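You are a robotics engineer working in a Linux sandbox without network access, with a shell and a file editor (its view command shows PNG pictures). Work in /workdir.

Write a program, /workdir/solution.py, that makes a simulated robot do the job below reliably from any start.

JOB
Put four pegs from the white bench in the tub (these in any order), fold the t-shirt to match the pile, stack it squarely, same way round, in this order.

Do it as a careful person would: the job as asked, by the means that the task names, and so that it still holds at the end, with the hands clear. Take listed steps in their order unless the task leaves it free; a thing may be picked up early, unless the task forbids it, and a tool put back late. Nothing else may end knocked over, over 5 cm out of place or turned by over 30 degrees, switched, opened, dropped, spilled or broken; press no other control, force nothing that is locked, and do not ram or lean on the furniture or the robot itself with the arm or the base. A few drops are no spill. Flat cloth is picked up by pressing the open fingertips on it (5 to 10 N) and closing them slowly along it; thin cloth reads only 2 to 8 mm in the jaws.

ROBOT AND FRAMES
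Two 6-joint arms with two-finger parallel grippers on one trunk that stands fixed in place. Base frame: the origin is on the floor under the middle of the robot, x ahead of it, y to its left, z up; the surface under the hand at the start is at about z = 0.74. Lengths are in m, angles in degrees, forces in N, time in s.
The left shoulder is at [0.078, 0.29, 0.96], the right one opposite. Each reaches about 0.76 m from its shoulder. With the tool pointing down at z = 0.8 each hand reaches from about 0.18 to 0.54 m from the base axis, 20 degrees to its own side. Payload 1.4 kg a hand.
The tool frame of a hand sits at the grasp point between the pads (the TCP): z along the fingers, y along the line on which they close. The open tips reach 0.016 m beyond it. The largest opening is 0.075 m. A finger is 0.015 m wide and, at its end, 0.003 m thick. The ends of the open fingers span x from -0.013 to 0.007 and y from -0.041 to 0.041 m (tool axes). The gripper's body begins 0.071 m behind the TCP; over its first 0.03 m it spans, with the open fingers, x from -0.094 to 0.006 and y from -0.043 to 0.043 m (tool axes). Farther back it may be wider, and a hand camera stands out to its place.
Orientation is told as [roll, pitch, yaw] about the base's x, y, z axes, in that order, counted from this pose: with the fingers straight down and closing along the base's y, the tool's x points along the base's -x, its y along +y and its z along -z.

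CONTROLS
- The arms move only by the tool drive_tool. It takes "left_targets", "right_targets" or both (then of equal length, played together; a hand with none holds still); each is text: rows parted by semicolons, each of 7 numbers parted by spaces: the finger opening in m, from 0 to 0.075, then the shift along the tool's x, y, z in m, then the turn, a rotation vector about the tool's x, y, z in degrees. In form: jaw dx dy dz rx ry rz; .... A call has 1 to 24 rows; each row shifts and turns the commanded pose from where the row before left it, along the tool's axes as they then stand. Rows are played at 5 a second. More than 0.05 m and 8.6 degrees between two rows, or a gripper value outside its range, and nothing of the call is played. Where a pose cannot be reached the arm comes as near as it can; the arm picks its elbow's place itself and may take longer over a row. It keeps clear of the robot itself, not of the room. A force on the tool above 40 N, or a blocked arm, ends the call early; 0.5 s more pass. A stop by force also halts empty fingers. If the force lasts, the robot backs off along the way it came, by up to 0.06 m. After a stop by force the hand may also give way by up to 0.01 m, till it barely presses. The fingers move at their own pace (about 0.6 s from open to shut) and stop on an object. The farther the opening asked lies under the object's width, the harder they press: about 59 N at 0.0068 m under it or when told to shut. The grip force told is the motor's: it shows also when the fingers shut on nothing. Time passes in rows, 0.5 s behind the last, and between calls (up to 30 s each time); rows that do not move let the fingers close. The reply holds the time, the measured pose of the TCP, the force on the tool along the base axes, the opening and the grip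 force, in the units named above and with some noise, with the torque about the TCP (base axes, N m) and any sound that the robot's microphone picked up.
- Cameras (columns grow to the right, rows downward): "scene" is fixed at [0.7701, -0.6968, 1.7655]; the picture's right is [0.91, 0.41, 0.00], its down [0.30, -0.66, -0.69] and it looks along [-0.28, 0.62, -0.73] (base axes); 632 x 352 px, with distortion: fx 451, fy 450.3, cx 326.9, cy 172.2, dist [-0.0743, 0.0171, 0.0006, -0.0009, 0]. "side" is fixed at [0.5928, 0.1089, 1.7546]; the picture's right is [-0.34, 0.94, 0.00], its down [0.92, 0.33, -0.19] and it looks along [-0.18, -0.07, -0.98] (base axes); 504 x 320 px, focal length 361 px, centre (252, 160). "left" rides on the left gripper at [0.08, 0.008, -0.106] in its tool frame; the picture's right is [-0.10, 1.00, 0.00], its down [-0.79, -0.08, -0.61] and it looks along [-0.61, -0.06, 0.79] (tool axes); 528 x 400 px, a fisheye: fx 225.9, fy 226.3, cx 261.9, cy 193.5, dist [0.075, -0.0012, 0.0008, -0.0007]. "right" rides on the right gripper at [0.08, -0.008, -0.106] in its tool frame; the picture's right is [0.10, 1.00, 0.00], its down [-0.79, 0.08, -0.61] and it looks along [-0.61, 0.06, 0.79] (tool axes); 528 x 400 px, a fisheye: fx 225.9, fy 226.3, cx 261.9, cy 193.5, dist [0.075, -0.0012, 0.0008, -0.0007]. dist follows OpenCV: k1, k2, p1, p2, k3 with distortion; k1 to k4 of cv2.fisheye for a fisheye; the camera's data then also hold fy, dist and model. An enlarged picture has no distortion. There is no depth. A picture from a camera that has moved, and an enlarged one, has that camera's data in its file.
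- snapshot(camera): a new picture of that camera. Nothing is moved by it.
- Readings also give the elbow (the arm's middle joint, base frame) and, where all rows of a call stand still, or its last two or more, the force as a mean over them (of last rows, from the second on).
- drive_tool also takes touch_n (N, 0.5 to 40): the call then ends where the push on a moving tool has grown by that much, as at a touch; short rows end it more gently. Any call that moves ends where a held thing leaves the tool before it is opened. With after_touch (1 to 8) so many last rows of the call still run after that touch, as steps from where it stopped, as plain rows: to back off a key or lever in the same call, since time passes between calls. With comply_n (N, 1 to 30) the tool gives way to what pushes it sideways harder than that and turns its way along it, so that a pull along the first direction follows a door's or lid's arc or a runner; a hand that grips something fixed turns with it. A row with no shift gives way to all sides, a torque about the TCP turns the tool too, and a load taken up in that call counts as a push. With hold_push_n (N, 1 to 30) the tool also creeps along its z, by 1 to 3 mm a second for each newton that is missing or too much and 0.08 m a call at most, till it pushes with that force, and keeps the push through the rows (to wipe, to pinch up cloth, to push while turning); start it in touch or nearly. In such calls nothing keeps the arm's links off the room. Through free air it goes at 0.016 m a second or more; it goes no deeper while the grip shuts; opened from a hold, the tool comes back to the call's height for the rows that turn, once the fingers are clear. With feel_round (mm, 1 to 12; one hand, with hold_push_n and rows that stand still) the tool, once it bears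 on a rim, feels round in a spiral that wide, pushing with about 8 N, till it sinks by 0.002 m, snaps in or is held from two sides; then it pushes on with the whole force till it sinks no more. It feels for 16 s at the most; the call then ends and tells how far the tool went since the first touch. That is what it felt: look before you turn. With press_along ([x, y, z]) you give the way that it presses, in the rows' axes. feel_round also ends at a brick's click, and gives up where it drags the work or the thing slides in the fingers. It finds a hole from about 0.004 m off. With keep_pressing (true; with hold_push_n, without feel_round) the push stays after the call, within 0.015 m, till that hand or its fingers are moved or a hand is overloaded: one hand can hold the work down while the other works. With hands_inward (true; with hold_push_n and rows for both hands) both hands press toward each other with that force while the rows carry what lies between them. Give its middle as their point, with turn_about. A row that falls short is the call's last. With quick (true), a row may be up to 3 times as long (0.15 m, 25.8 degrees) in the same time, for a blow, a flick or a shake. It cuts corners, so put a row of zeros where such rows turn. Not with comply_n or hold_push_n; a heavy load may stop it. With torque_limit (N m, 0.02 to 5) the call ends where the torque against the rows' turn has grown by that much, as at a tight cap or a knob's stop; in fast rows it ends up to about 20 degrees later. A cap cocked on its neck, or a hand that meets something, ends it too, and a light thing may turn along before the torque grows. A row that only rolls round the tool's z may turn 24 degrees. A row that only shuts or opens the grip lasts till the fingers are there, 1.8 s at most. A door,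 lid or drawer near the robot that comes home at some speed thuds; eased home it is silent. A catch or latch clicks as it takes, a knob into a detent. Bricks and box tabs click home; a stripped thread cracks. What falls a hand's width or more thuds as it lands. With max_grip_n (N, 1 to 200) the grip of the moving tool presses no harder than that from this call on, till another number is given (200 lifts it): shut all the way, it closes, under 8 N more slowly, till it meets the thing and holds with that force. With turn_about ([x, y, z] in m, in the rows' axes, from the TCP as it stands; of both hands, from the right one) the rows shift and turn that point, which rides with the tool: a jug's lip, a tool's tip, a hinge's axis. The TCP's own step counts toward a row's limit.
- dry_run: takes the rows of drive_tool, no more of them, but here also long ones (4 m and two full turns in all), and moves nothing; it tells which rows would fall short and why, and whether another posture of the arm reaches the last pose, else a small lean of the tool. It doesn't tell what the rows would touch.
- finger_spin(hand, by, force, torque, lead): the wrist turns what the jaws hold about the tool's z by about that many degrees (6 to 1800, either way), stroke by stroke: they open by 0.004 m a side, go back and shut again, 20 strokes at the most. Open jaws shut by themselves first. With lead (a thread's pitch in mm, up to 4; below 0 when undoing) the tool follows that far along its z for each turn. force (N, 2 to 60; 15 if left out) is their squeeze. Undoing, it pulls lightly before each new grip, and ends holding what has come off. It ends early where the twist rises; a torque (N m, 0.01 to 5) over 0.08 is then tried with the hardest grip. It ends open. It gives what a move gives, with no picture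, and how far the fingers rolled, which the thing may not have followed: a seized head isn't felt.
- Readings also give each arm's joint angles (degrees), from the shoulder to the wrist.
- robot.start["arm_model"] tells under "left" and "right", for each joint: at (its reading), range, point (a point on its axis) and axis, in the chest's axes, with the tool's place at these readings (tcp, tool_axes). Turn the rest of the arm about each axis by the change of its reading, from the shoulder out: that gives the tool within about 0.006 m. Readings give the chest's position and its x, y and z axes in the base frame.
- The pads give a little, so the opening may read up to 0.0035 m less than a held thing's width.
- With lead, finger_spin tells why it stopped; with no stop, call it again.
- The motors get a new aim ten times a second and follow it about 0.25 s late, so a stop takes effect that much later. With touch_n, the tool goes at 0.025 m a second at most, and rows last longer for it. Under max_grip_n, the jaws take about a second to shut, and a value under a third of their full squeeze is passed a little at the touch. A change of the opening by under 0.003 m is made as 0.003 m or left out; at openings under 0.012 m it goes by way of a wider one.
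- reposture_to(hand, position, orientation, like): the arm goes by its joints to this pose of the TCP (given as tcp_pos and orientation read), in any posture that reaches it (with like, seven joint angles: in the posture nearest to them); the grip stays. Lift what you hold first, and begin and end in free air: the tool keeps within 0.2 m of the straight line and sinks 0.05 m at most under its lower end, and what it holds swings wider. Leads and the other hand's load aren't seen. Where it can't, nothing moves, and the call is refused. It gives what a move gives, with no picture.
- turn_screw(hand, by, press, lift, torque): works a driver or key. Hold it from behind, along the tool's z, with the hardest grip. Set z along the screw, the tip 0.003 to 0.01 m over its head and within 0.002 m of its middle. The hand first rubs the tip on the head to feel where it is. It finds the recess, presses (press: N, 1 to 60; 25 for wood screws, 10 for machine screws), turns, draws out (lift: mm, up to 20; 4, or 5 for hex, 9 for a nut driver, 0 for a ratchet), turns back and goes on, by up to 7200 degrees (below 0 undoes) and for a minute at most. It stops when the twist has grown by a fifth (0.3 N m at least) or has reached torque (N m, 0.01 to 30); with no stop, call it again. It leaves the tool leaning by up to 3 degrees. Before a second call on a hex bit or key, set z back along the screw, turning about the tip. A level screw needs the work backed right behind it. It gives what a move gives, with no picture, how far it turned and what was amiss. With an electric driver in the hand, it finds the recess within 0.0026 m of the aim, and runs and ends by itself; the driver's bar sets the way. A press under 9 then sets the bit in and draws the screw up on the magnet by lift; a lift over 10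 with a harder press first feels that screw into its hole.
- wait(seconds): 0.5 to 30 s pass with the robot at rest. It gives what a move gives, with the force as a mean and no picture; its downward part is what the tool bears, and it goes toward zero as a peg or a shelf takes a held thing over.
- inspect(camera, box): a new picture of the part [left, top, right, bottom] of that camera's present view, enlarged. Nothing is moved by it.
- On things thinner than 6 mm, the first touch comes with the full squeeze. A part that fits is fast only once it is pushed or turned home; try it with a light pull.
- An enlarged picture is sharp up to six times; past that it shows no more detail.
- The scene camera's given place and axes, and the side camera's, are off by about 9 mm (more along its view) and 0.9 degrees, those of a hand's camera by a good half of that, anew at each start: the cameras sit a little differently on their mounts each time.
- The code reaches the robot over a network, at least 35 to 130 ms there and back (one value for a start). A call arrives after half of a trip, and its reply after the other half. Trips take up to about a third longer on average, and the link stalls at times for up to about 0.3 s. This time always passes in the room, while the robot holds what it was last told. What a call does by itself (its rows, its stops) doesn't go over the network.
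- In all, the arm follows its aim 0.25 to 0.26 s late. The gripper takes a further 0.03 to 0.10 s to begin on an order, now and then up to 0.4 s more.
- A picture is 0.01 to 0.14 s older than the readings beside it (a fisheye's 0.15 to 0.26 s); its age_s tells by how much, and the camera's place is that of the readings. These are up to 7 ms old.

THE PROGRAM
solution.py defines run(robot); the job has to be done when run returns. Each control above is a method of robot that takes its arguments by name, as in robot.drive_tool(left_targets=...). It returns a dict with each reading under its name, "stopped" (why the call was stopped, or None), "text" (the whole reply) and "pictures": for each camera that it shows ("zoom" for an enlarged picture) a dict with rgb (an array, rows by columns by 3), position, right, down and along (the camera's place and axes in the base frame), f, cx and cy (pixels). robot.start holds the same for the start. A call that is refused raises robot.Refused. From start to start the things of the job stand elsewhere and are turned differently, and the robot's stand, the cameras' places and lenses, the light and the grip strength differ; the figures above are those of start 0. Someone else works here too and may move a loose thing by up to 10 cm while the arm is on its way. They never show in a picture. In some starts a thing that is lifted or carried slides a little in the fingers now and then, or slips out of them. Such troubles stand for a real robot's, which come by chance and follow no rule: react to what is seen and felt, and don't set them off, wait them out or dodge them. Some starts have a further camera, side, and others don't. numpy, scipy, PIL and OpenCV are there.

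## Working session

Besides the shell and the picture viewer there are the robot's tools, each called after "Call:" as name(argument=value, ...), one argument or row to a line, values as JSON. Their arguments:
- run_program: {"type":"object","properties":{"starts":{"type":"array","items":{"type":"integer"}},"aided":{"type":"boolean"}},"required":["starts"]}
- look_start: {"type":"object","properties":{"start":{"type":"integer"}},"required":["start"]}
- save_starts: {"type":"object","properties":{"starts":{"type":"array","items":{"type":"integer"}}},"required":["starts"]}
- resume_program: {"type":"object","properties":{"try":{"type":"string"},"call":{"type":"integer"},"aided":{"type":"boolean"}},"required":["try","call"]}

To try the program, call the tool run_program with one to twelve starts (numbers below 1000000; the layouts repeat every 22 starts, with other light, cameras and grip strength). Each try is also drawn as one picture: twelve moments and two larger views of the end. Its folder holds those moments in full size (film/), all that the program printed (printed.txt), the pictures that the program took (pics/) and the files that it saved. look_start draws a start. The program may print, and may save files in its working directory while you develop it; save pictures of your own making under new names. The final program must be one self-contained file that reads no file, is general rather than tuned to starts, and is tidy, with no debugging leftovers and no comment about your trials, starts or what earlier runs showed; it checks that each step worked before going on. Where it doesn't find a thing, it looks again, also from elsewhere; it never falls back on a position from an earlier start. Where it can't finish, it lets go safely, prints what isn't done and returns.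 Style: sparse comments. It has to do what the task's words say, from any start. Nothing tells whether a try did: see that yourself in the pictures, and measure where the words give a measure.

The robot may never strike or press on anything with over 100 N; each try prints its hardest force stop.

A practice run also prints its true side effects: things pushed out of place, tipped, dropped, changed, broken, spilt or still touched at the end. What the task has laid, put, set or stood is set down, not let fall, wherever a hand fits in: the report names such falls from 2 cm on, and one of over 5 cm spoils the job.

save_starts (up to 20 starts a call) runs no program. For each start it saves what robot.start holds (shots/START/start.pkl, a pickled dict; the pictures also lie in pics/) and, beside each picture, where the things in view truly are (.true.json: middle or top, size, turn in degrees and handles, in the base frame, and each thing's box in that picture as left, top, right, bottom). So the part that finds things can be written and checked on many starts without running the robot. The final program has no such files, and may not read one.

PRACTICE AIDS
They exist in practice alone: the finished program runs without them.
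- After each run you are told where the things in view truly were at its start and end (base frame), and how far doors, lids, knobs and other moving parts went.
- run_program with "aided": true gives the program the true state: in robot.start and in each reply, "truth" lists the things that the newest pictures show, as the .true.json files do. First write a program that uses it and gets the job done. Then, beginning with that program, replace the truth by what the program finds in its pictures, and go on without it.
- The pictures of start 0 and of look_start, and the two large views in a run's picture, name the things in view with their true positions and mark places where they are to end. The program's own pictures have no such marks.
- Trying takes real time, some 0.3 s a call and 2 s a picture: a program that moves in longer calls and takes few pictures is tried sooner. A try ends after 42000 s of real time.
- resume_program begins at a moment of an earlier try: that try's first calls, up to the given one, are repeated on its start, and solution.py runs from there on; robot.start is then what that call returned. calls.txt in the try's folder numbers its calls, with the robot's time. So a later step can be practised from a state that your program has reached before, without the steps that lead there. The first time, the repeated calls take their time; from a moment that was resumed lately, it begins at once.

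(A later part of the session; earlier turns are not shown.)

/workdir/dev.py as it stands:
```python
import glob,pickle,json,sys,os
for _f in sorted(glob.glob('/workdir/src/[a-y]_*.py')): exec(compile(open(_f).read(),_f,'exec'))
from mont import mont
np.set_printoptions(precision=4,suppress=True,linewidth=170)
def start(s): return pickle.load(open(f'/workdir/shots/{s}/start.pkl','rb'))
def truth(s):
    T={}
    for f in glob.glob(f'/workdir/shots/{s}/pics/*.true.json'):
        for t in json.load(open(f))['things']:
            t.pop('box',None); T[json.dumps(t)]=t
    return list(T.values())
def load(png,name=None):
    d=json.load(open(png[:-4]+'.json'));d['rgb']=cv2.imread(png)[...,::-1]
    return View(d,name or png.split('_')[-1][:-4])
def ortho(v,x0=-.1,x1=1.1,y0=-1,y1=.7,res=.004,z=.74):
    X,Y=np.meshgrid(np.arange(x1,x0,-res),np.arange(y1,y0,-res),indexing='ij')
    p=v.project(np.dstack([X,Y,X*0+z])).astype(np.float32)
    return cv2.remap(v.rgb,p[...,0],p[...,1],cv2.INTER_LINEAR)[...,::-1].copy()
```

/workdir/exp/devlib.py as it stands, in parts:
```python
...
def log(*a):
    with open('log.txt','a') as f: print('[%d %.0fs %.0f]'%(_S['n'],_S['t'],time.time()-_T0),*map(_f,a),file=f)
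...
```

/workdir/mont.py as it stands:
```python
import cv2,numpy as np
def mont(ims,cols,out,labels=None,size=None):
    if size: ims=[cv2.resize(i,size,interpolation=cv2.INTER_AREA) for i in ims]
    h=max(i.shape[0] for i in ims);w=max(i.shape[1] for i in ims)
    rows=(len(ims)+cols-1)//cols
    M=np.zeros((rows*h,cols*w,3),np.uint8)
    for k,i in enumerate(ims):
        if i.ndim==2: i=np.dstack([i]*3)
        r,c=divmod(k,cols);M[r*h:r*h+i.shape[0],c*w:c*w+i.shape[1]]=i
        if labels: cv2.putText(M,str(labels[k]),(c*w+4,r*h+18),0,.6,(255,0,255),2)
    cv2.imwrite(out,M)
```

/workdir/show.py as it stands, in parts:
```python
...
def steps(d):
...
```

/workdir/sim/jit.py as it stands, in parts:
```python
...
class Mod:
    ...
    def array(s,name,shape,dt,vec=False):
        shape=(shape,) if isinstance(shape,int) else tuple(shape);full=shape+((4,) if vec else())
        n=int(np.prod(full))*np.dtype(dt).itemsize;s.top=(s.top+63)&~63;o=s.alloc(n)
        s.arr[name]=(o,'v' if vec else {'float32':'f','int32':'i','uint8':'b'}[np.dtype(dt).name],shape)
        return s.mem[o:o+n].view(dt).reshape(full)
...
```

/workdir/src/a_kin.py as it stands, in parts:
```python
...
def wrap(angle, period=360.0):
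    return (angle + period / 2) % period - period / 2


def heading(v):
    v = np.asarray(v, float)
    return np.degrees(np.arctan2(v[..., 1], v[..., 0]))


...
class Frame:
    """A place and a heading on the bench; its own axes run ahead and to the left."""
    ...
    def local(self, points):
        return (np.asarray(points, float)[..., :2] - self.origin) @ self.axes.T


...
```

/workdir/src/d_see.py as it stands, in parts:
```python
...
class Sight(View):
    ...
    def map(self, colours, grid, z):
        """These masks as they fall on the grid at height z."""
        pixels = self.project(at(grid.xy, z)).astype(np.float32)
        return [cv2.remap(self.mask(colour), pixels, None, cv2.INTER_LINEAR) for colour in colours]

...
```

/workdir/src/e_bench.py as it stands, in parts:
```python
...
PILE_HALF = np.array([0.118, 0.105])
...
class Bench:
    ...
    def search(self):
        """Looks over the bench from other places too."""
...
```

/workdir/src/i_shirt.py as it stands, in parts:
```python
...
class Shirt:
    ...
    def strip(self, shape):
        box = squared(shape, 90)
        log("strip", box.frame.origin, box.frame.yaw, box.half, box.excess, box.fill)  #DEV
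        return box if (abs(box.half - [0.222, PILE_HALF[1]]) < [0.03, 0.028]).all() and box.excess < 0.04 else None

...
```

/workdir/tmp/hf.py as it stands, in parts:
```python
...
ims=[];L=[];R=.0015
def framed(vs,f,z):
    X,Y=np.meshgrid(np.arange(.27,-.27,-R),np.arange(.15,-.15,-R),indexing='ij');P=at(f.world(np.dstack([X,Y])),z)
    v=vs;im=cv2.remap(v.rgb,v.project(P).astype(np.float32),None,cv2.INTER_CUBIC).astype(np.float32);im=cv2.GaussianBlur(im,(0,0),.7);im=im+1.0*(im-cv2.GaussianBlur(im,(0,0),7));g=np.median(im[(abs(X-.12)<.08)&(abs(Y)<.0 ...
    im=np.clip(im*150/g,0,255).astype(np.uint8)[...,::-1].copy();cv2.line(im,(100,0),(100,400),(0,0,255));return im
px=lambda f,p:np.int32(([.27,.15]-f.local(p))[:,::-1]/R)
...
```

Call:
run_program(
  starts=[502,503,504,505,506,507,508,510,511,516,517,521],
  aided=true,
)

```text
start 502: the program ran to its end; ended at 401 s after 268 calls; force stops 0; side effects: none; picture: runs/043_start502/film.png
truly, at the start (base frame, m): peg middle [0.225, -0.057, 0.748], turned -178.0 degrees; peg tub top [0.689, 0.124, 0.744], turned 4.0 degrees; peg middle [0.766, 0.264, 0.748], turned 48.0 degrees; peg middle [0.361, -0.018, 0.748], turned -85.0 degrees; peg middle [0.226, 0.306, 0.748], turned 168.0 degrees; teal t-shirt middle [0.349, -0.214, 0.77], its own corners (two of the hem, then the upper outer ends) [[0.269, -0.225, 0.742], [0.349, -0.245, 0.745], [0.37, -0.298, 0.741], [0.264, -0.153, 0.741]], the middle of its top edge [0.45, -0.199, 0.749], 18% lying open; folded teal t-shirt middle [0.396, -0.473, 0.771], turned -74.0 degrees; folded teal t-shirt middle [0.398, -0.474, 0.75], turned -77.0 degrees
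truly, at the end (base frame, m): peg middle [0.688, 0.15, 0.752], turned -1.0 degrees; peg tub top [0.69, 0.133, 0.744], turned 1.0 degrees; peg middle [0.683, 0.112, 0.752], turned -180.0 degrees; peg middle [0.694, 0.132, 0.751], turned 177.0 degrees; peg middle [0.68, 0.115, 0.768], turned 12.0 degrees; teal t-shirt middle [0.395, -0.476, 0.794], its own corners (two of the hem, then the upper outer ends) [[0.488, -0.438, 0.787], [0.5, -0.528, 0.8], [0.384, -0.476, 0.786], [0.434, -0.509, 0.799]], the middle of its top edge [0.503, -0.453, 0.788], 27% lying open
The job is done.

start 503: the program ran to its end; ended at 420 s after 259 calls; force stops 1, the hardest at 44 N; side effects: none; picture: runs/043_start503/film.png
truly, at the start (base frame, m): peg middle [0.611, 0.079, 0.748], turned -13.0 degrees; peg tub top [0.715, 0.204, 0.744], turned -143.0 degrees; peg middle [0.409, 0.047, 0.748], turned 100.0 degrees; peg middle [0.348, 0.377, 0.748], turned -35.0 degrees; peg middle [0.461, 0.39, 0.748], turned 56.0 degrees; teal t-shirt middle [0.431, -0.195, 0.77], its own corners (two of the hem, then the upper outer ends) [[0.352, -0.183, 0.742], [0.423, -0.225, 0.745], [0.429, -0.282, 0.741], [0.367, -0.113, 0.741]], the middle of its top edge [0.532, -0.209, 0.749], 18% lying open
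truly, at the end (base frame, m): peg middle [0.694, 0.22, 0.752], turned -151.0 degrees; peg tub top [0.704, 0.199, 0.744], turned -155.0 degrees; peg middle [0.701, 0.19, 0.752], turned 24.0 degrees; peg middle [0.69, 0.215, 0.768], turned 21.0 degrees; peg middle [0.706, 0.172, 0.751], turned 22.0 degrees; teal t-shirt middle [0.491, -0.505, 0.793], its own corners (two of the hem, then the upper outer ends) [[0.592, -0.471, 0.788], [0.597, -0.545, 0.797], [0.505, -0.506, 0.786], [0.53, -0.508, 0.804]], the middle of its top edge [0.6, -0.494, 0.788], 27% lying open
The job is done.

start 504: the program ran to its end; ended at 388 s after 238 calls; force stops 0; side effects: none; picture: runs/043_start504/film.png
truly, at the start (base frame, m): peg middle [0.286, -0.035, 0.748], turned -14.0 degrees; peg tub top [0.733, 0.008, 0.744], turned -92.0 degrees; peg middle [0.536, 0.352, 0.748], turned 126.0 degrees; peg middle [0.661, 0.174, 0.748], turned -14.0 degrees; peg middle [0.337, 0.288, 0.748], turned -132.0 degrees; teal t-shirt middle [0.441, -0.168, 0.77], its own corners (two of the hem, then the upper outer ends) [[0.36, -0.163, 0.742], [0.435, -0.198, 0.745], [0.446, -0.254, 0.741], [0.369, -0.091, 0.741]], the middle of its top edge [0.542, -0.172, 0.749], 18% lying open
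truly, at the end (base frame, m): peg middle [0.721, -0.002, 0.752], turned 88.0 degrees; peg tub top [0.731, 0.005, 0.744], turned -92.0 degrees; peg middle [0.747, 0.005, 0.752], turned 87.0 degrees; peg middle [0.697, 0.01, 0.751], turned -96.0 degrees; peg middle [0.749, 0.01, 0.768], turned -95.0 degrees; teal t-shirt middle [0.509, -0.46, 0.792], its own corners (two of the hem, then the upper outer ends) [[0.596, -0.389, 0.787], [0.615, -0.459, 0.791], [0.528, -0.433, 0.79], [0.557, -0.484, 0.799]], the middle of its top edge [0.619, -0.415, 0.788], 29% lying open
The job is done.

start 505: the program ran to its end; ended at 1016 s after 610 calls; force stops 0; side effects: none; picture: runs/043_start505/film.png
truly, at the start (base frame, m): peg middle [0.557, 0.308, 0.748], turned -175.0 degrees; peg tub top [0.771, 0.447, 0.744], turned -123.0 degrees; peg middle [0.257, 0.503, 0.748], turned 94.0 degrees; peg middle [0.478, 0.225, 0.748], turned 136.0 degrees; peg middle [0.456, 0.541, 0.748], turned 41.0 degrees; teal t-shirt middle [0.417, 0.088, 0.77], its own corners (two of the hem, then the upper outer ends) [[0.337, 0.097, 0.742], [0.409, 0.058, 0.745], [0.416, 0.001, 0.741], [0.35, 0.169, 0.741]], the middle of its top edge [0.518, 0.077, 0.749], 18% lying open
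truly, at the end (base frame, m): peg middle [0.805, 0.438, 0.752], turned 61.0 degrees; peg tub top [0.786, 0.455, 0.744], turned -119.0 degrees; peg middle [0.776, 0.466, 0.752], turned -121.0 degrees; peg middle [0.823, 0.43, 0.751], turned 61.0 degrees; peg middle [0.788, 0.446, 0.751], turned -115.0 degrees; teal t-shirt middle [0.437, -0.04, 0.762], its own corners (two of the hem, then the upper outer ends) [[0.451, -0.117, 0.746], [0.518, -0.211, 0.742], [0.422, -0.122, 0.752], [0.434, 0.001, 0.785]], the middle of its top edge [0.501, 0.005, 0.742], 30% lying open
Not done: the t-shirt is not neatly folded; the t-shirt does not lie squarely on the pile. Last trouble: the fingers did not get hold of the cloth.

start 506: the program ran to its end; ended at 371 s after 238 calls; force stops 0; side effects: none; picture: runs/043_start506/film.png
truly, at the start (base frame, m): peg middle [0.587, 0.206, 0.748], turned 98.0 degrees; peg tub top [0.368, 0.313, 0.744], turned 165.0 degrees; peg middle [0.347, -0.192, 0.748], turned -151.0 degrees; peg middle [0.732, 0.043, 0.748], turned -71.0 degrees; peg middle [0.485, 0.067, 0.748], turned -86.0 degrees; teal t-shirt middle [0.564, -0.202, 0.77], its own corners (two of the hem, then the upper outer ends) [[0.483, -0.195, 0.742], [0.557, -0.232, 0.745], [0.566, -0.288, 0.741], [0.494, -0.123, 0.741]], the middle of its top edge [0.665, -0.209, 0.749], 18% lying open; tub middle [0.368, 0.313, 0.765], turned 165.0 degrees
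truly, at the end (base frame, m): peg middle [0.383, 0.344, 0.752], turned 168.0 degrees; peg tub top [0.368, 0.319, 0.744], turned 163.0 degrees; peg middle [0.371, 0.319, 0.751], turned -12.0 degrees; peg middle [0.363, 0.304, 0.752], turned -14.0 degrees; peg middle [0.358, 0.31, 0.768], turned -20.0 degrees; teal t-shirt middle [0.446, -0.591, 0.793], its own corners (two of the hem, then the upper outer ends) [[0.559, -0.585, 0.788], [0.524, -0.673, 0.793], [0.45, -0.582, 0.787], [0.465, -0.63, 0.798]], the middle of its top edge [0.557, -0.625, 0.787], 27% lying open
The job is done.

start 507: the program ran to its end; ended at 683 s after 386 calls; force stops 0; side effects: none; picture: runs/043_start507/film.png
truly, at the start (base frame, m): peg middle [0.453, 0.213, 0.748], turned 50.0 degrees; peg tub top [0.562, 0.062, 0.744], turned -46.0 degrees; peg middle [0.69, 0.344, 0.748], turned 27.0 degrees; peg middle [0.286, 0.458, 0.748], turned 148.0 degrees; peg middle [0.531, 0.364, 0.748], turned 136.0 degrees; teal t-shirt middle [0.4, -0.083, 0.77], its own corners (two of the hem, then the upper outer ends) [[0.319, -0.086, 0.742], [0.397, -0.114, 0.745], [0.413, -0.169, 0.741], [0.321, -0.014, 0.741]], the middle of its top edge [0.502, -0.078, 0.749], 18% lying open; tub middle [0.562, 0.062, 0.765], turned -46.0 degrees
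truly, at the end (base frame, m): peg middle [0.576, 0.08, 0.752], turned 135.0 degrees; peg tub top [0.562, 0.068, 0.744], turned -44.0 degrees; peg middle [0.548, 0.061, 0.752], turned -40.0 degrees; peg middle [0.573, 0.088, 0.768], turned -43.0 degrees; peg middle [0.554, 0.058, 0.768], turned 135.0 degrees; teal t-shirt middle [0.475, -0.506, 0.794], its own corners (two of the hem, then the upper outer ends) [[0.565, -0.464, 0.787], [0.595, -0.556, 0.791], [0.476, -0.495, 0.787], [0.535, -0.522, 0.796]], the middle of its top edge [0.593, -0.492, 0.784], 27% lying open
The job is done.

start 508: the program ran to its end; ended at 293 s after 184 calls; force stops 0; side effects: none; picture: runs/043_start508/film.png
truly, at the start (base frame, m): peg middle [0.536, 0.021, 0.748], turned 152.0 degrees; peg tub top [0.727, 0.207, 0.744], turned 121.0 degrees; peg middle [0.421, 0.201, 0.748], turned 70.0 degrees; peg middle [0.357, 0.325, 0.748], turned -177.0 degrees; peg middle [0.547, 0.141, 0.748], turned -103.0 degrees; teal t-shirt middle [0.482, -0.175, 0.77], its own corners (two of the hem, then the upper outer ends) [[0.401, -0.179, 0.742], [0.479, -0.206, 0.745], [0.495, -0.261, 0.741], [0.402, -0.107, 0.741]], the middle of its top edge [0.584, -0.17, 0.749], 18% lying open
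truly, at the end (base frame, m): peg middle [0.734, 0.212, 0.752], turned 113.0 degrees; peg tub top [0.723, 0.207, 0.744], turned 120.0 degrees; peg middle [0.714, 0.197, 0.752], turned 123.0 degrees; peg middle [0.735, 0.214, 0.768], turned -65.0 degrees; peg middle [0.712, 0.194, 0.768], turned 120.0 degrees; teal t-shirt middle [0.528, -0.459, 0.794], its own corners (two of the hem, then the upper outer ends) [[0.612, -0.408, 0.789], [0.642, -0.49, 0.798], [0.529, -0.448, 0.789], [0.577, -0.466, 0.803]], the middle of its top edge [0.64, -0.435, 0.788], 28% lying open
The job is done.

start 510: the program ran to its end; ended at 357 s after 225 calls; force stops 0; side effects: none; picture: runs/043_start510/film.png
truly, at the start (base frame, m): peg middle [0.682, -0.045, 0.748], turned -120.0 degrees; peg tub top [0.334, 0.187, 0.744], turned -70.0 degrees; peg middle [0.67, 0.292, 0.748], turned -97.0 degrees; peg middle [0.503, 0.284, 0.748], turned 172.0 degrees; peg middle [0.327, 0.325, 0.748], turned 85.0 degrees; teal t-shirt middle [0.495, -0.218, 0.77], its own corners (two of the hem, then the upper outer ends) [[0.416, -0.204, 0.742], [0.487, -0.248, 0.745], [0.491, -0.304, 0.741], [0.432, -0.134, 0.741]], the middle of its top edge [0.596, -0.234, 0.749], 18% lying open; tub middle [0.334, 0.187, 0.765], turned -70.0 degrees
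truly, at the end (base frame, m): peg middle [0.354, 0.2, 0.752], turned 105.0 degrees; peg tub top [0.331, 0.194, 0.744], turned -69.0 degrees; peg middle [0.335, 0.2, 0.751], turned -69.0 degrees; peg middle [0.321, 0.185, 0.752], turned 113.0 degrees; peg middle [0.295, 0.186, 0.751], turned -70.0 degrees; teal t-shirt middle [0.533, -0.522, 0.794], its own corners (two of the hem, then the upper outer ends) [[0.58, -0.478, 0.798], [0.594, -0.626, 0.8], [0.559, -0.511, 0.786], [0.563, -0.552, 0.791]], the middle of its top edge [0.636, -0.532, 0.788], 26% lying open
The job is done.

start 511: the program ran to its end; ended at 343 s after 222 calls; force stops 0; side effects: none; picture: runs/043_start511/film.png
truly, at the start (base frame, m): peg middle [0.22, 0.295, 0.748], turned 170.0 degrees; peg tub top [0.354, 0.179, 0.744], turned 111.0 degrees; peg middle [0.492, 0.023, 0.748], turned 175.0 degrees; peg middle [0.627, 0.074, 0.748], turned -61.0 degrees; peg middle [0.709, -0.144, 0.748], turned -122.0 degrees; teal t-shirt middle [0.353, -0.231, 0.77], its own corners (two of the hem, then the upper outer ends) [[0.272, -0.234, 0.742], [0.35, -0.262, 0.745], [0.365, -0.317, 0.741], [0.274, -0.162, 0.741]], the middle of its top edge [0.454, -0.227, 0.749], 17% lying open; tub middle [0.354, 0.179, 0.765], turned 111.0 degrees
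truly, at the end (base frame, m): peg middle [0.38, 0.186, 0.752], turned -67.0 degrees; peg tub top [0.362, 0.169, 0.744], turned 111.0 degrees; peg middle [0.353, 0.159, 0.752], turned 113.0 degrees; peg middle [0.404, 0.179, 0.751], turned 110.0 degrees; peg middle [0.367, 0.176, 0.751], turned -69.0 degrees; teal t-shirt middle [0.406, -0.601, 0.793], its own corners (two of the hem, then the upper outer ends) [[0.496, -0.533, 0.789], [0.514, -0.641, 0.797], [0.423, -0.59, 0.786], [0.454, -0.63, 0.8]], the middle of its top edge [0.517, -0.565, 0.785], 28% lying open
The job is done.

start 516: the program ran to its end; ended at 328 s after 212 calls; force stops 0; side effects: none; picture: runs/043_start516/film.png
truly, at the start (base frame, m): peg middle [0.477, 0.222, 0.748], turned 11.0 degrees; peg tub top [0.41, 0.351, 0.744], turned -150.0 degrees; peg middle [0.573, 0.183, 0.748], turned -109.0 degrees; peg middle [0.485, 0.025, 0.748], turned -48.0 degrees; peg middle [0.683, 0.162, 0.748], turned 150.0 degrees; teal t-shirt middle [0.347, -0.211, 0.77], its own corners (two of the hem, then the upper outer ends) [[0.271, -0.238, 0.742], [0.353, -0.241, 0.745], [0.385, -0.289, 0.741], [0.251, -0.168, 0.741]], the middle of its top edge [0.442, -0.176, 0.749], 17% lying open; tub middle [0.41, 0.351, 0.765], turned -150.0 degrees
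truly, at the end (base frame, m): peg middle [0.404, 0.369, 0.752], turned -139.0 degrees; peg tub top [0.414, 0.349, 0.744], turned -150.0 degrees; peg middle [0.418, 0.335, 0.752], turned 28.0 degrees; peg middle [0.414, 0.351, 0.752], turned 39.0 degrees; peg middle [0.43, 0.307, 0.751], turned 30.0 degrees; teal t-shirt middle [0.479, -0.552, 0.793], its own corners (two of the hem, then the upper outer ends) [[0.54, -0.467, 0.789], [0.601, -0.549, 0.799], [0.461, -0.548, 0.786], [0.531, -0.569, 0.792]], the middle of its top edge [0.585, -0.498, 0.787], 28% lying open
The job is done.

start 517: the program ran to its end; ended at 480 s after 290 calls; force stops 0; side effects: none; picture: runs/043_start517/film.png
truly, at the start (base frame, m): peg middle [0.244, 0.296, 0.748], turned 150.0 degrees; peg tub top [0.685, 0.222, 0.744], turned 113.0 degrees; peg middle [0.375, 0.005, 0.748], turned 139.0 degrees; peg middle [0.563, 0.009, 0.748], turned 5.0 degrees; peg middle [0.373, 0.093, 0.748], turned -137.0 degrees; teal t-shirt middle [0.349, -0.216, 0.77], its own corners (two of the hem, then the upper outer ends) [[0.269, -0.226, 0.742], [0.349, -0.247, 0.745], [0.37, -0.3, 0.741], [0.264, -0.154, 0.741]], the middle of its top edge [0.45, -0.202, 0.749], 18% lying open
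truly, at the end (base frame, m): peg middle [0.71, 0.226, 0.752], turned 107.0 degrees; peg tub top [0.687, 0.223, 0.744], turned 112.0 degrees; peg middle [0.671, 0.212, 0.752], turned -62.0 degrees; peg middle [0.679, 0.23, 0.751], turned -60.0 degrees; peg middle [0.67, 0.206, 0.768], turned 121.0 degrees; teal t-shirt middle [0.474, -0.62, 0.793], its own corners (two of the hem, then the upper outer ends) [[0.582, -0.576, 0.794], [0.555, -0.674, 0.795], [0.502, -0.593, 0.786], [0.492, -0.67, 0.795]], the middle of its top edge [0.59, -0.626, 0.787], 27% lying open
The job is done.

start 521: the program ran to its end; ended at 381 s after 251 calls; force stops 0; side effects: none; picture: runs/043_start521/film.png
truly, at the start (base frame, m): peg middle [0.565, 0.294, 0.748], turned 170.0 degrees; peg tub top [0.761, 0.068, 0.744], turned -17.0 degrees; peg middle [0.361, 0.047, 0.748], turned 40.0 degrees; peg middle [0.551, 0.066, 0.748], turned 102.0 degrees; peg middle [0.455, 0.336, 0.748], turned 171.0 degrees; teal t-shirt middle [0.501, -0.103, 0.77], its own corners (two of the hem, then the upper outer ends) [[0.428, -0.136, 0.742], [0.511, -0.132, 0.745], [0.546, -0.177, 0.741], [0.402, -0.069, 0.741]], the middle of its top edge [0.593, -0.059, 0.749], 18% lying open
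truly, at the end (base frame, m): peg middle [0.762, 0.089, 0.752], turned 160.0 degrees; peg tub top [0.759, 0.08, 0.744], turned -17.0 degrees; peg middle [0.765, 0.061, 0.752], turned 164.0 degrees; peg middle [0.765, 0.093, 0.768], turned 162.0 degrees; peg middle [0.757, 0.062, 0.768], turned 164.0 degrees; teal t-shirt middle [0.597, -0.499, 0.794], its own corners (two of the hem, then the upper outer ends) [[0.711, -0.481, 0.788], [0.687, -0.622, 0.776], [0.57, -0.508, 0.786], [0.606, -0.541, 0.796]], the middle of its top edge [0.701, -0.532, 0.788], 28% lying open
The job is done.
```

```bash
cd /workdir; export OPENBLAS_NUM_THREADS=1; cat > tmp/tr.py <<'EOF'
exec(open('/workdir/dev.py').read())
import re
for d in DIRS:
    print('==',d[-3:])
    for l in open(d+'/log.txt'):
        m=re.search(r'\] truth (\w+) (.*)',l)
        if m and m[1]!='end':
            t=eval(m[2]);C=np.array(t['corners'])[:,:2];P=t['pile']
            a=heading(C[0]-C[1])
            if m[1]=='packet':
                f=Frame(C.mean(0),90+wrap(a-90,90));print('  packet size',np.ptp(f.local(C),axis=0),'neck',f.local(t['neck'][:2]),'top',t['top_z'],'pile',P);continue
            c,y=max(P[1],key=lambda p:p[0][2]);p=Frame(c[:2],y+90);f=Frame(C.mean(0),p.yaw+wrap(a-p.yaw,90));L=p.local(C)
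            print('  lies size',np.ptp(f.local(C),axis=0),'yaw %.1f'%wrap(f.yaw-p.yaw),'mid',p.local(f.origin),'over far,L',(L.max(0)-PILE_HALF).round(3),'near,R',(-L.min(0)-PILE_HALF).round(3),'neck',p.local(t['neck'][:2]).round(3),'top',t['top_z'],P[0],c[:2],y)
        elif re.search(r'\] (lies|flaws|start over|FAIL)',l): print('    ',l.strip()[:150])
EOF
(echo "DIRS=sorted(__import__('glob').glob('runs/043_start*'))"; cat tmp/tr.py) | python3 -
```

```text
== 502
     [40 44s 57] FAIL the tub has moved
     [85 111s 136] FAIL the fingers missed the peg
  packet size [0.2453 0.2128] neck [ 0.1025 -0.0062] top 0.784 pile (236, [([0.396, -0.473, 0.771], -74.0), ([0.398, -0.474, 0.75], -77.0)])
     [238 356s 2763] flaws [0.12  0.111] [0.126 0.4   0.251 0.5   0.841] 0.0471
     [247 375s 3089] lies 1 [-0.    -0.003] -3.9053 -5.169 off 0.0117 [-0.121 -0.113] [0.127 0.117] pile moved [0. 0.] 0.0 rough 0.049
  lies size [0.2195 0.2152] yaw -5.4 mid [0.0054 0.0008] over far,L [0.005 0.009] near,R [-0.003 -0.005] neck [ 0.108 -0.01 ] top 0.822 247 [0.396, -0.473] -74.0
     [254 381s 3097] FAIL the tub has moved
== 503
     [40 47s 57] FAIL the tub has moved
     [172 270s 1978] FAIL the fingers did not get hold of the cloth
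     [180 282s 2106] FAIL the fingers did not get hold of the cloth
  packet size [0.2172 0.2116] neck [0.1133 0.0116] top 0.786 pile (224, [([0.488, -0.511, 0.771], -84.0), ([0.49, -0.515, 0.75], -86.0)])
     [226 362s 3209] flaws [0.119 0.11 ] [0.209 0.268 0.206 0.348 0.239] 0.047
     [235 382s 3460] lies 1 [0.006 0.003] -1.1566 -2.0423 off 0.0078 [-0.117 -0.106] [0.138 0.117] pile moved [ 0. -0.] 0.0 rough 0.039
  lies size [0.229  0.1983] yaw -3.1 mid [0.0056 0.0054] over far,L [0.005 0.002] near,R [-0.002 -0.005] neck [0.113 0.006] top 0.834 235 [0.488, -0.511] -84.0
     [244 398s 3641] lies 1 [0.005 0.002] -1.3157 -1.8201 off 0.0077 [-0.118 -0.107] [0.136 0.117] pile moved [0. 0.] 0.0 rough 0.0406
  lies size [0.2269 0.1983] yaw -3.1 mid [0.0062 0.0061] over far,L [0.005 0.003] near,R [-0.004 -0.005] neck [0.113 0.005] top 0.836 244 [0.488, -0.511] -84.0
== 504
  packet size [0.2292 0.2093] neck [0.1063 0.0037] top 0.791 pile (202, [([0.517, -0.466, 0.771], -72.0), ([0.519, -0.468, 0.75], -74.0)])
     [204 329s 3150] flaws [0.12  0.111] [0.111 0.405 0.612 0.459 0.616] 0.0646
     [213 351s 3508] lies 1 [-0.001  0.006] 1.6642 1.6051 off 0.0099 [-0.119 -0.11 ] [0.13  0.127] pile moved [0. 0.] 0.0 rough 0.0469
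  lies size [0.2115 0.2216] yaw -0.5 mid [-0.0051  0.0085] over far,L [-0.017  0.016] near,R [-0.006 -0.006] neck [0.113 0.017] top 0.813 213 [0.517, -0.466] -72.0
== 505
     [40 43s 56] FAIL the tub has moved
     [129 172s 800] FAIL a movement was stopped (out of reach)
  packet size [0.2136 0.2153] neck [ 0.0956 -0.0169] top 0.795 pile (163, [([0.473, -0.411, 0.771], -69.0), ([0.475, -0.416, 0.75], -71.0)])
     [165 239s 1808] flaws [0.121 0.114] [0.034 0.698 0.516 0.523 1.602] 0.1485
     [165 239s 1808] start over
  packet size [0.2446 0.2193] neck [ 0.0994 -0.028 ] top 0.786 pile (308, [([0.473, -0.411, 0.771], -69.0), ([0.475, -0.416, 0.75], -71.0)])
     [310 498s 5009] flaws [0.119 0.116] [0.16  0.922 0.417 0.643 1.163] 0.0516
     [310 498s 5009] start over
     [316 506s 5062] FAIL the fingers did not get hold of the cloth
     [539 894s 8576] FAIL the fingers did not get hold of the cloth
  packet size [0.226 0.208] neck [ 0.0611 -0.0373] top 0.798 pile (573, [([0.473, -0.411, 0.771], -69.0), ([0.475, -0.416, 0.75], -71.0)])
     [575 952s 8992] flaws [0.112 0.114] [0.936 0.702 0.173 0.328 1.007] 0.0474
     [584 970s 9198] lies 1 [0.003 0.002] -11.4271 -14.6017 off 0.0273 [-0.123 -0.106] [0.129 0.134] pile moved [ 0.004 -0.001] -0.2624 rough 0.0525
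  lies size [0.2293 0.2309] yaw -1.0 mid [0.0186 0.0116] over far,L [0.014 0.018] near,R [-0.017  0.003] neck [ 0.085 -0.046] top 0.827 584 [0.473, -0.411] -69.0
     [593 985s 9345] lies 1 [0.002 0.001] -4.5884 -7.6054 off 0.0111 [-0.121 -0.107] [0.131 0.132] pile moved [0.001 0.001] -0.0971 rough 0.0572
  lies size [0.2281 0.2297] yaw 1.0 mid [0.0113 0.0093] over far,L [0.009 0.02 ] near,R [-0.013 -0.001] neck [ 0.084 -0.036] top 0.828 593 [0.473, -0.412] -69.0
     [594 990s 9391] start over
== 506
  packet size [0.2239 0.211 ] neck [0.1108 0.0029] top 0.785 pile (202, [([0.451, -0.597, 0.771], -106.0), ([0.447, -0.606, 0.75], -109.0)])
     [204 318s 2629] flaws [0.121 0.113] [0.022 0.6   0.25  0.404 0.728] 0.0447
     [214 338s 2987] lies 1 [0.006 0.001] 2.082 1.5455 off 0.0099 [-0.117 -0.114] [0.132 0.123] pile moved [0. 0.] 0.0 rough 0.0411
  lies size [0.2332 0.21  ] yaw 3.7 mid [-0.0049  0.0072] over far,L [-0.009  0.011] near,R [ 0.001 -0.008] neck [0.111 0.006] top 0.814 214 [0.451, -0.597] -106.0
     [223 353s 3191] lies 1 [0.005 0.001] 0.4543 0.111 off 0.0055 [-0.119 -0.109] [0.129 0.122] pile moved [0. 0.] 0.0 rough 0.041
  lies size [0.2245 0.2111] yaw 3.2 mid [-0.0043  0.0079] over far,L [-0.014  0.01 ] near,R [-0.006 -0.009] neck [0.11  0.002] top 0.816 223 [0.451, -0.597] -106.0
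== 507
     [110 158s 330] FAIL a movement was stopped (stopped in row 6 (right hand): the held thing left the tool; the commanded pose is now the measured one)
  packet size [0.2082 0.2083] neck [ 0.015  -0.0008] top 0.804 pile (351, [([0.472, -0.5, 0.771], -78.0), ([0.475, -0.502, 0.75], -81.0)])
     [353 612s 6030] flaws [0.117 0.108] [0.375 0.136 0.152 0.315 0.777] 0.1829
     [362 635s 6284] lies 1 [ 0.009 -0.009] -2.8404 -3.5399 off 0.0149 [-0.117 -0.117] [0.136 0.104] pile moved [0. 0.] 0.0 rough 0.0484
  lies size [0.2237 0.2114] yaw -0.6 mid [ 0.0062 -0.0034] over far,L [-0.004 -0.005] near,R [-0.006  0.009] neck [ 0.122 -0.023] top 0.82 362 [0.472, -0.5] -78.0
     [371 661s 6580] lies 1 [ 0.004 -0.005] 1.5946 2.3328 off 0.0082 [-0.118 -0.114] [0.131 0.106] pile moved [0. 0.] 0.0 rough 0.0529
  lies size [0.2274 0.2036] yaw -0.1 mid [ 0.003 -0.005] over far,L [-0.007 -0.015] near,R [-0.001  0.009] neck [ 0.12  -0.017] top 0.824 371 [0.472, -0.5] -78.0
== 508
  packet size [0.2261 0.2113] neck [ 0.0876 -0.0189] top 0.793 pile (158, [([0.536, -0.464, 0.771], -72.0), ([0.538, -0.466, 0.75], -74.0)])
     [160 254s 2279] flaws [0.121 0.108] [0.035 0.102 0.417 0.451 0.339] 0.0807
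     [169 273s 2607] lies 1 [0.003 0.006] 0.1793 -0.421 off 0.0068 [-0.118 -0.106] [0.128 0.123] pile moved [0. 0.] 0.0 rough 0.0505
  lies size [0.2205 0.221 ] yaw -5.1 mid [-0.0042  0.0064] over far,L [-0.006  0.008] near,R [-0.003 -0.006] neck [ 0.108 -0.005] top 0.82 169 [0.536, -0.464] -72.0
== 510
  packet size [0.202  0.2089] neck [ 0.0185 -0.0037] top 0.805 pile (181, [([0.528, -0.53, 0.771], -88.0), ([0.526, -0.538, 0.75], -91.0)])
     [183 279s 2139] flaws [0.116 0.108] [0.532 0.149 0.165 0.224 0.375] 0.1135
     [192 302s 2634] lies 1 [0.011 0.006] 0.6872 -0.2072 off 0.0127 [-0.126 -0.108] [0.132 0.125] pile moved [0. 0.] 0.0 rough 0.041
  lies size [0.2061 0.2068] yaw 3.9 mid [0.0119 0.0159] over far,L [0.003 0.018] near,R [-0.02  -0.008] neck [0.118 0.017] top 0.82 192 [0.519, -0.537] -93.0
     [201 318s 2878] lies 1 [0.009 0.004] -1.7152 -2.2845 off 0.0127 [-0.126 -0.109] [0.13  0.125] pile moved [0.    0.001] -0.0787 rough 0.0404
  lies size [0.206  0.2041] yaw 2.7 mid [0.0096 0.0165] over far,L [-0.001  0.018] near,R [-0.02  -0.014] neck [0.117 0.014] top 0.82 201 [0.519, -0.537] -93.0
     [210 338s 3238] lies 1 [0.008 0.003] -0.5765 -2.1768 off 0.0095 [-0.126 -0.109] [0.128 0.124] pile moved [0. 0.] 0.0 rough 0.0417
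  lies size [0.2059 0.2051] yaw 2.4 mid [0.01   0.0153] over far,L [-0.002  0.017] near,R [-0.02  -0.013] neck [0.117 0.011] top 0.819 210 [0.519, -0.537] -93.0
== 511
  packet size [0.2137 0.208 ] neck [0.0219 0.0172] top 0.799 pile (169, [([0.4, -0.606, 0.771], -71.0), ([0.402, -0.609, 0.75], -74.0)])
     [171 257s 1907] flaws [0.125 0.11 ] [0.415 0.287 0.18  0.218 0.831] 0.1275
     [180 276s 2228] lies 1 [ 0.008 -0.003] -4.9358 -6.4478 off 0.017 [-0.122 -0.112] [0.139 0.123] pile moved [ 0.001 -0.   ] -0.0487 rough 0.0566
  lies size [0.2177 0.2212] yaw -7.5 mid [0.0124 0.0057] over far,L [0.016 0.011] near,R [-0.013  0.004] neck [0.133 0.   ] top 0.818 180 [0.396, -0.611] -72.0
     [181 282s 2338] FAIL the fingers did not get hold of the cloth
     [189 291s 2417] lies 1 [ 0.007 -0.002] -4.0651 -5.5569 off 0.0148 [-0.122 -0.111] [0.138 0.12 ] pile moved [ 0.001 -0.001] -0.0366 rough 0.05
  lies size [0.2157 0.2218] yaw -7.8 mid [0.0119 0.0043] over far,L [0.016 0.004] near,R [-0.011  0.004] neck [0.132 0.   ] top 0.818 189 [0.397, -0.611] -72.0
     [198 307s 2640] lies 1 [ 0.007 -0.003] -2.9416 -4.0127 off 0.0127 [-0.121 -0.11 ] [0.138 0.121] pile moved [ 0.001 -0.001] -0.0362 rough 0.0489
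  lies size [0.2137 0.2202] yaw -7.3 mid [0.0117 0.0044] over far,L [0.014 0.001] near,R [-0.011  0.003] neck [0.131 0.002] top 0.819 198 [0.397, -0.611] -72.0
     [207 323s 2877] lies 1 [ 0.004 -0.002] -0.2752 -0.3369 off 0.0044 [-0.122 -0.111] [0.133 0.121] pile moved [0. 0.] 0.0 rough 0.0474
  lies size [0.22   0.2188] yaw -5.8 mid [0.0084 0.0031] over far,L [0.01  0.004] near,R [-0.012  0.002] neck [0.128 0.007] top 0.819 207 [0.397, -0.611] -72.0
== 516
  packet size [0.2343 0.2096] neck [ 0.0344 -0.0133] top 0.808 pile (186, [([0.488, -0.548, 0.771], -58.0), ([0.491, -0.556, 0.75], -61.0)])
     [188 293s 2995] flaws [0.121 0.11 ] [0.006 0.328 0.173 0.277 0.131] 0.1077
     [197 311s 3289] lies 1 [-0.005  0.   ] 0.6352 -0.7734 off 0.0057 [-0.125 -0.114] [0.118 0.12 ] pile moved [0. 0.] 0.0 rough 0.0423
  lies size [0.2186 0.2092] yaw 0.7 mid [-0.0032  0.0038] over far,L [-0.012  0.004] near,R [-0.005 -0.005] neck [ 0.109 -0.009] top 0.815 197 [0.488, -0.548] -58.0
== 517
  packet size [0.2204 0.2093] neck [ 0.1061 -0.0061] top 0.793 pile (227, [([0.475, -0.618, 0.771], -90.0), ([0.472, -0.627, 0.75], -93.0)])
     [229 375s 3970] flaws [0.123 0.109] [0.192 0.167 0.613 0.594 0.357] 0.0745
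     [239 395s 4197] lies 1 [ 0.012 -0.001] -2.3646 -1.5237 off 0.016 [-0.121 -0.113] [0.148 0.12 ] pile moved [ 0. -0.] -0.0009 rough 0.0422
  lies size [0.2237 0.2041] yaw -3.3 mid [0.0007 0.0033] over far,L [-0.002  0.005] near,R [ 0.001 -0.003] neck [ 0.12  -0.007] top 0.827 239 [0.475, -0.618] -90.0
     [248 410s 4351] lies 1 [0.01 0.  ] 0.8692 0.939 off 0.0113 [-0.122 -0.112] [0.144 0.114] pile moved [ 0.001 -0.001] -0.0013 rough 0.0464
  lies size [0.2454 0.1978] yaw 3.2 mid [ 0.0003 -0.0025] over far,L [-0.002 -0.007] near,R [ 0.001 -0.004] neck [ 0.119 -0.005] top 0.826 248 [0.475, -0.618] -90.0
     [257 426s 4497] lies 1 [ 0.01  -0.001] -0.9459 0.0846 off 0.0113 [-0.122 -0.112] [0.143 0.114] pile moved [ 0. -0.] -0.0005 rough 0.0461
  lies size [0.2426 0.1997] yaw 3.0 mid [ 0.     -0.0028] over far,L [-0.002 -0.007] near,R [-0.001 -0.002] neck [ 0.118 -0.008] top 0.827 257 [0.475, -0.618] -90.0
     [266 441s 4651] lies 1 [0.009 0.001] 0.8397 1.2349 off 0.0105 [-0.121 -0.113] [0.142 0.114] pile moved [ 0.001 -0.001] -0.0008 rough 0.0456
  lies size [0.2424 0.1988] yaw 2.9 mid [-0.0005 -0.0022] over far,L [-0.002 -0.007] near,R [-0.001 -0.003] neck [ 0.116 -0.005] top 0.825 266 [0.475, -0.618] -90.0
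     [275 461s 4893] lies 1 [ 0.007 -0.   ] -1.2743 -0.3235 off 0.0092 [-0.122 -0.111] [0.14  0.113] pile moved [ 0.001 -0.001] -0.0007 rough 0.0446
  lies size [0.2444 0.1997] yaw 2.7 mid [-0.0018 -0.0025] over far,L [-0.001 -0.008] near,R [ 0.001 -0.001] neck [ 0.115 -0.008] top 0.826 275 [0.475, -0.618] -90.0
== 521
  packet size [0.225  0.2101] neck [0.0433 0.0083] top 0.801 pile (215, [([0.604, -0.486, 0.771], -102.0), ([0.6, -0.498, 0.75], -105.0)])
     [217 320s 2832] flaws [0.12  0.111] [0.055 0.397 0.469 0.408 0.72 ] 0.1062
     [227 341s 3206] lies 1 [ 0.014 -0.006] -6.412 -7.568 off 0.0265 [-0.117 -0.114] [0.141 0.116] pile moved [ 0.    -0.005] -0.2268 rough 0.0403
  lies size [0.2273 0.1974] yaw -7.8 mid [ 0.0099 -0.0117] over far,L [ 0.016 -0.005] near,R [-0.001  0.02 ] neck [ 0.112 -0.035] top 0.816 227 [0.604, -0.486] -102.0
     [236 360s 3473] lies 1 [ 0.007 -0.007] 1.2055 2.1835 off 0.0097 [-0.117 -0.114] [0.128 0.107] pile moved [ 0.    -0.004] -0.3973 rough 0.0419
  lies size [0.2378 0.2   ] yaw 0.2 mid [ 0.0022 -0.0162] over far,L [ 0.003 -0.025] near,R [-0.002  0.015] neck [ 0.104 -0.025] top 0.815 236 [0.604, -0.486] -102.0
```

```bash
cd /workdir; export OPENBLAS_NUM_THREADS=1; grep -E " (choice|one side|strip|easiest|packet|FAIL|start over|END|>) ?" runs/043_start505/log.txt | grep -v truth | cut -c1-170 | tail -75; echo; grep -n -B4 -A4 "force" runs/043_start503/log.txt | cut -c1-260 | head -40; (echo "DIRS=[]"; cat <<'EOF'
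exec(open('/workdir/tmp/hf.py').read().split('for d in DIRS')[0])
S=steps('runs/043_start505')
for k in [i for i,s in enumerate(S) if s['label']=='packet']:
    st=[s for s in S[:k] if s['label']=='fold'][-1]
    C=[l for l in st['lines'] if len(l)==4][-1];pin=[l for l in st['lines'] if len(l)==2][-1]
    f=Frame(C.mean(0),90+wrap(heading(C[0]-C[1])-90,90));print(f.origin,f.yaw,[v.name for v in st['sights']])
    v=max(st['sights'],key=lambda v:{'side':3,'scene':1,'left':2,'right':0}[v.name])
    a=framed(v,f,.748);b=framed(S[k]['sights'][-1],f,.752)
    for im in (a,b):
        cv2.polylines(im,[px(f,st['outline'])],True,(255,0,0));[cv2.circle(im,tuple(map(int,p)),3,(0,0,255),-1) for p in px(f,pin)]
    ims+=[a,b];L+=[v.name,'']
for s in [s for s in S if s['label']=='lies']: ims.append(framed(s['sights'][-1],Frame(*s['pile']),.79));L.append('lies')
mont([cv2.resize(i,None,fx=1,fy=1) for i in ims],8,'/workdir/v/a.png',L)
EOF
) | python3 -
```

```text
[291 461s 4741] STEP Shirt.work one side
[291 461s 4741] one side [-0.017  0.011  0.002] [-0.     0.001] 0.466 [0.0095, 0.0]
[291 461s 4741] easiest [1.3008]
[298 473s 4855] STEP Shirt.work strip
[298 473s 4855] strip [0.404 0.014] 88.0 [0.231 0.103] 0.0071 0.9601
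[298 473s 4855] easiest [2.3223, 10.6035]
[306 490s 5002] STEP Stack.work packet
[310 498s 5009] packet [0.404 0.129] 86.0 [0.119 0.116] 0.0067 0.9486 [[array([-0.042,  0.035]), -8.1004]]
[310 498s 5009] start over
[315 501s 5015] choice any [[0.3191, 0.2149], [0.4926, 0.0352]] 1.8399
[316 506s 5062] FAIL the fingers did not get hold of the cloth
[323 513s 5146] choice any [[0.3368, 0.2093], [0.321, 0.0468]] 1.7649
[333 534s 5463] choice any [[0.3545, 0.1582], [0.5575, -0.0137]] 2.072
[345 553s 5629] choice side [[0.3147, -0.0817], [0.6302, -0.0367]] 3.7044
[356 571s 5832] choice any [[0.6095, -0.0626], [0.3025, -0.1302]] None
[356 571s 5833] choice any [[0.3025, -0.1302], [0.6095, -0.0626]] 4.8214
[370 595s 6012] choice sleeves [[0.6487, 0.1284], [0.2817, -0.0918]] 2.2685
[381 613s 6186] choice hem [[0.631, 0.1487], [0.6294, -0.1484]] 2.4076
[391 630s 6334] choice side [[0.3066, -0.0629], [0.6731, -0.0634]] 3.8951
[402 650s 6516] choice crease [[0.5794, 0.1749], [0.4743, -0.1907]] 1.0826
[412 666s 6649] STEP Shirt.work one side
[412 666s 6649] one side [ 0.023 -0.031 -0.008] [ 0.052 -0.003] 0.462 [0.0, 0.0074]
[412 666s 6649] choice crease [[0.5494, 0.1631], [0.489, -0.1988]] 1.0249
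[422 688s 6834] STEP Shirt.work one side
[422 688s 6834] one side [ 0.037 -0.01   0.01 ] [0.074 0.003] 0.4837 [0.0074, 0.0]
[422 688s 6834] choice crease [[0.5638, 0.1823], [0.5192, -0.1977]] 1.0115
[433 705s 6966] STEP Shirt.work one side
[433 705s 6966] one side [ 0.036 -0.016  0.012] [0.055 0.004] 0.486 [0.0, 0.0082]
[433 705s 6966] choice crease [[0.5535, 0.1837], [0.5066, -0.2125]] 1.0252
[443 726s 7147] STEP Shirt.work one side
[443 726s 7147] one side [ 0.048 -0.019  0.002] [0.079 0.005] 0.48 [0.0082, 0.0]
[443 726s 7147] choice crease [[0.5711, 0.1568], [0.5126, -0.2065]] 1.0671
[454 745s 7292] STEP Shirt.work one side
[454 745s 7292] one side [ 0.043 -0.007  0.016] [0.017 0.005] 0.474 [0.0, 0.0084]
[454 745s 7292] choice crease [[0.5542, 0.1762], [0.5171, -0.2304]] 1.0276
[464 762s 7425] STEP Shirt.work one side
[464 762s 7425] one side [ 0.049 -0.011  0.002] [0.078 0.004] 0.4771 [0.0084, 0.0]
[464 762s 7425] choice hem [[0.3321, 0.2155], [0.6025, 0.1475]] None
[464 762s 7425] choice hem [[0.6025, 0.1475], [0.3321, 0.2155]] 5.679
[475 782s 7582] choice side [[0.3107, -0.0898], [0.6379, -0.0425]] None
[475 782s 7582] choice side [[0.3103, -0.0769], [0.6379, -0.0425]] None
[475 782s 7582] choice side [[0.3127, -0.0639], [0.6379, -0.0425]] 2.908
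[488 802s 7773] choice crease [[0.4952, 0.1728], [0.431, -0.1711]] 0.9847
[498 824s 7959] STEP Shirt.work one side
[498 824s 7959] one side [-0.042  0.009 -0.013] [-0.006 -0.01 ] 0.4501 [0.0, 0.008]
[498 824s 7959] choice crease [[0.4854, 0.2181], [0.5234, -0.1498]] 1.0071
[508 840s 8101] STEP Shirt.work one side
[508 840s 8101] one side [-0.015  0.025  0.001] [ 0.014 -0.004] 0.4566 [0.008, 0.0]
[508 840s 8101] choice crease [[0.4968, 0.2112], [0.5218, -0.1493]] 1.0064
[518 856s 8237] STEP Shirt.work one side
[518 856s 8237] one side [-0.004 -0.013 -0.027] [ 0.03  -0.013] 0.4712 [0.0, 0.0051]
[518 856s 8237] choice crease [[0.514, 0.1995], [0.5025, -0.1606]] 0.9867
[528 872s 8406] STEP Shirt.work one side
[528 872s 8406] one side [ 0.006  0.027 -0.01 ] [ 0.027 -0.009] 0.4601 [0.0051, 0.0]
[528 872s 8406] choice crease [[0.5104, 0.1632], [0.5236, -0.1855]] 1.0082
[538 889s 8546] STEP Shirt.work one side
[538 889s 8546] one side [ 0.001 -0.007 -0.03 ] [ 0.048 -0.022] 0.4772 [0.0, 0.0034]
[538 889s 8546] choice crease [[0.5166, 0.1896], [0.5038, -0.1596]] 1.0134
[539 894s 8576] FAIL the fingers did not get hold of the cloth
[546 900s 8622] STEP Shirt.work one side
[546 900s 8622] one side [-0.001 -0.015 -0.034] [ 0.051 -0.015] 0.4771 [0.0, 0.0036]
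[546 900s 8622] choice crease [[0.5159, 0.1837], [0.5009, -0.1412]] 0.9867
[556 917s 8759] STEP Shirt.work one side
[556 917s 8759] one side [-0.001  0.015 -0.002] [ 0.019 -0.006] 0.45 [0.0036, 0.0]
[556 917s 8759] easiest [1.444]
[563 929s 8844] STEP Shirt.work strip
[563 929s 8844] strip [ 0.399 -0.001] 87.0 [0.219 0.103] 0.0119 0.9551
[563 929s 8844] easiest [2.4461, 3.0775]
[571 944s 8984] STEP Stack.work packet
[575 952s 8992] packet [0.403 0.101] 89.0 [0.112 0.114] 0.0028 0.9738 [[array([-0.076,  0.03 ]), -15.5762]]
[582 966s 9194] STEP Stack.work packet
[591 981s 9341] STEP Stack.work packet
[593 985s 9345] easiest [0.2223, 0.2232, 0.2513]
[594 990s 9391] start over
[610 1016s 9510] END the t-shirt is not neatly folded; the t-shirt does not lie squarely on the pile 43 

96-[172 270s 1978] FAIL the fingers did not get hold of the cloth
97-[179 278s 2095] seen [['tub', array([0.481, 0.38 ]), -180], ['pile', array([ 0.471, -0.518]), 7]] 0.7781
98-[179 278s 2095] STEP Shirt.work loose
99-[179 278s 2095] choice side [[0.331, -0.081], [0.6674, -0.0638]] 4.135
100:[180 282s 2106]   > stopped in row 13 (left hand): the force on the tool passed its limit at 44 N (the readings are from after the stop) (hand on the robot's body); the commanded pose is now the measured one
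101-[180 282s 2106] cut [['right', array([ 16.607,  75.635,  41.009,  21.51 ,  73.094, -15.851]), array([-0.711,  0.087,  0.26 ,  0.324,  0.926, -1.181]), 20, [[25.0, -21.6, 63.1, 77.4, 70.3, 72.6], [23.4, -5.1, 58.5, 68.6, 70.7, 56.1], [21.9, 10.3, 54.2, 60.3
102-[180 282s 2106] pinched [[0.2856, -0.1077, 0.8001], [0.6808, -0.0839, 0.7493]] [0.0501, 0.0496] [0.6, 0.4]
103-[180 282s 2106] FAIL the fingers did not get hold of the cloth
104-[186 287s 2148] seen [['tub', array([0.48 , 0.382]), 0], ['pile', array([ 0.473, -0.52 ]), 7]] 0.8162
[0.4036 0.0136] 90.0 ['side', 'scene', 'left', 'right']
[0.4039 0.0139] 88.0 ['side', 'scene', 'left', 'right']
[ 0.3994 -0.0014] 87.0 ['side', 'scene', 'left', 'right']
```

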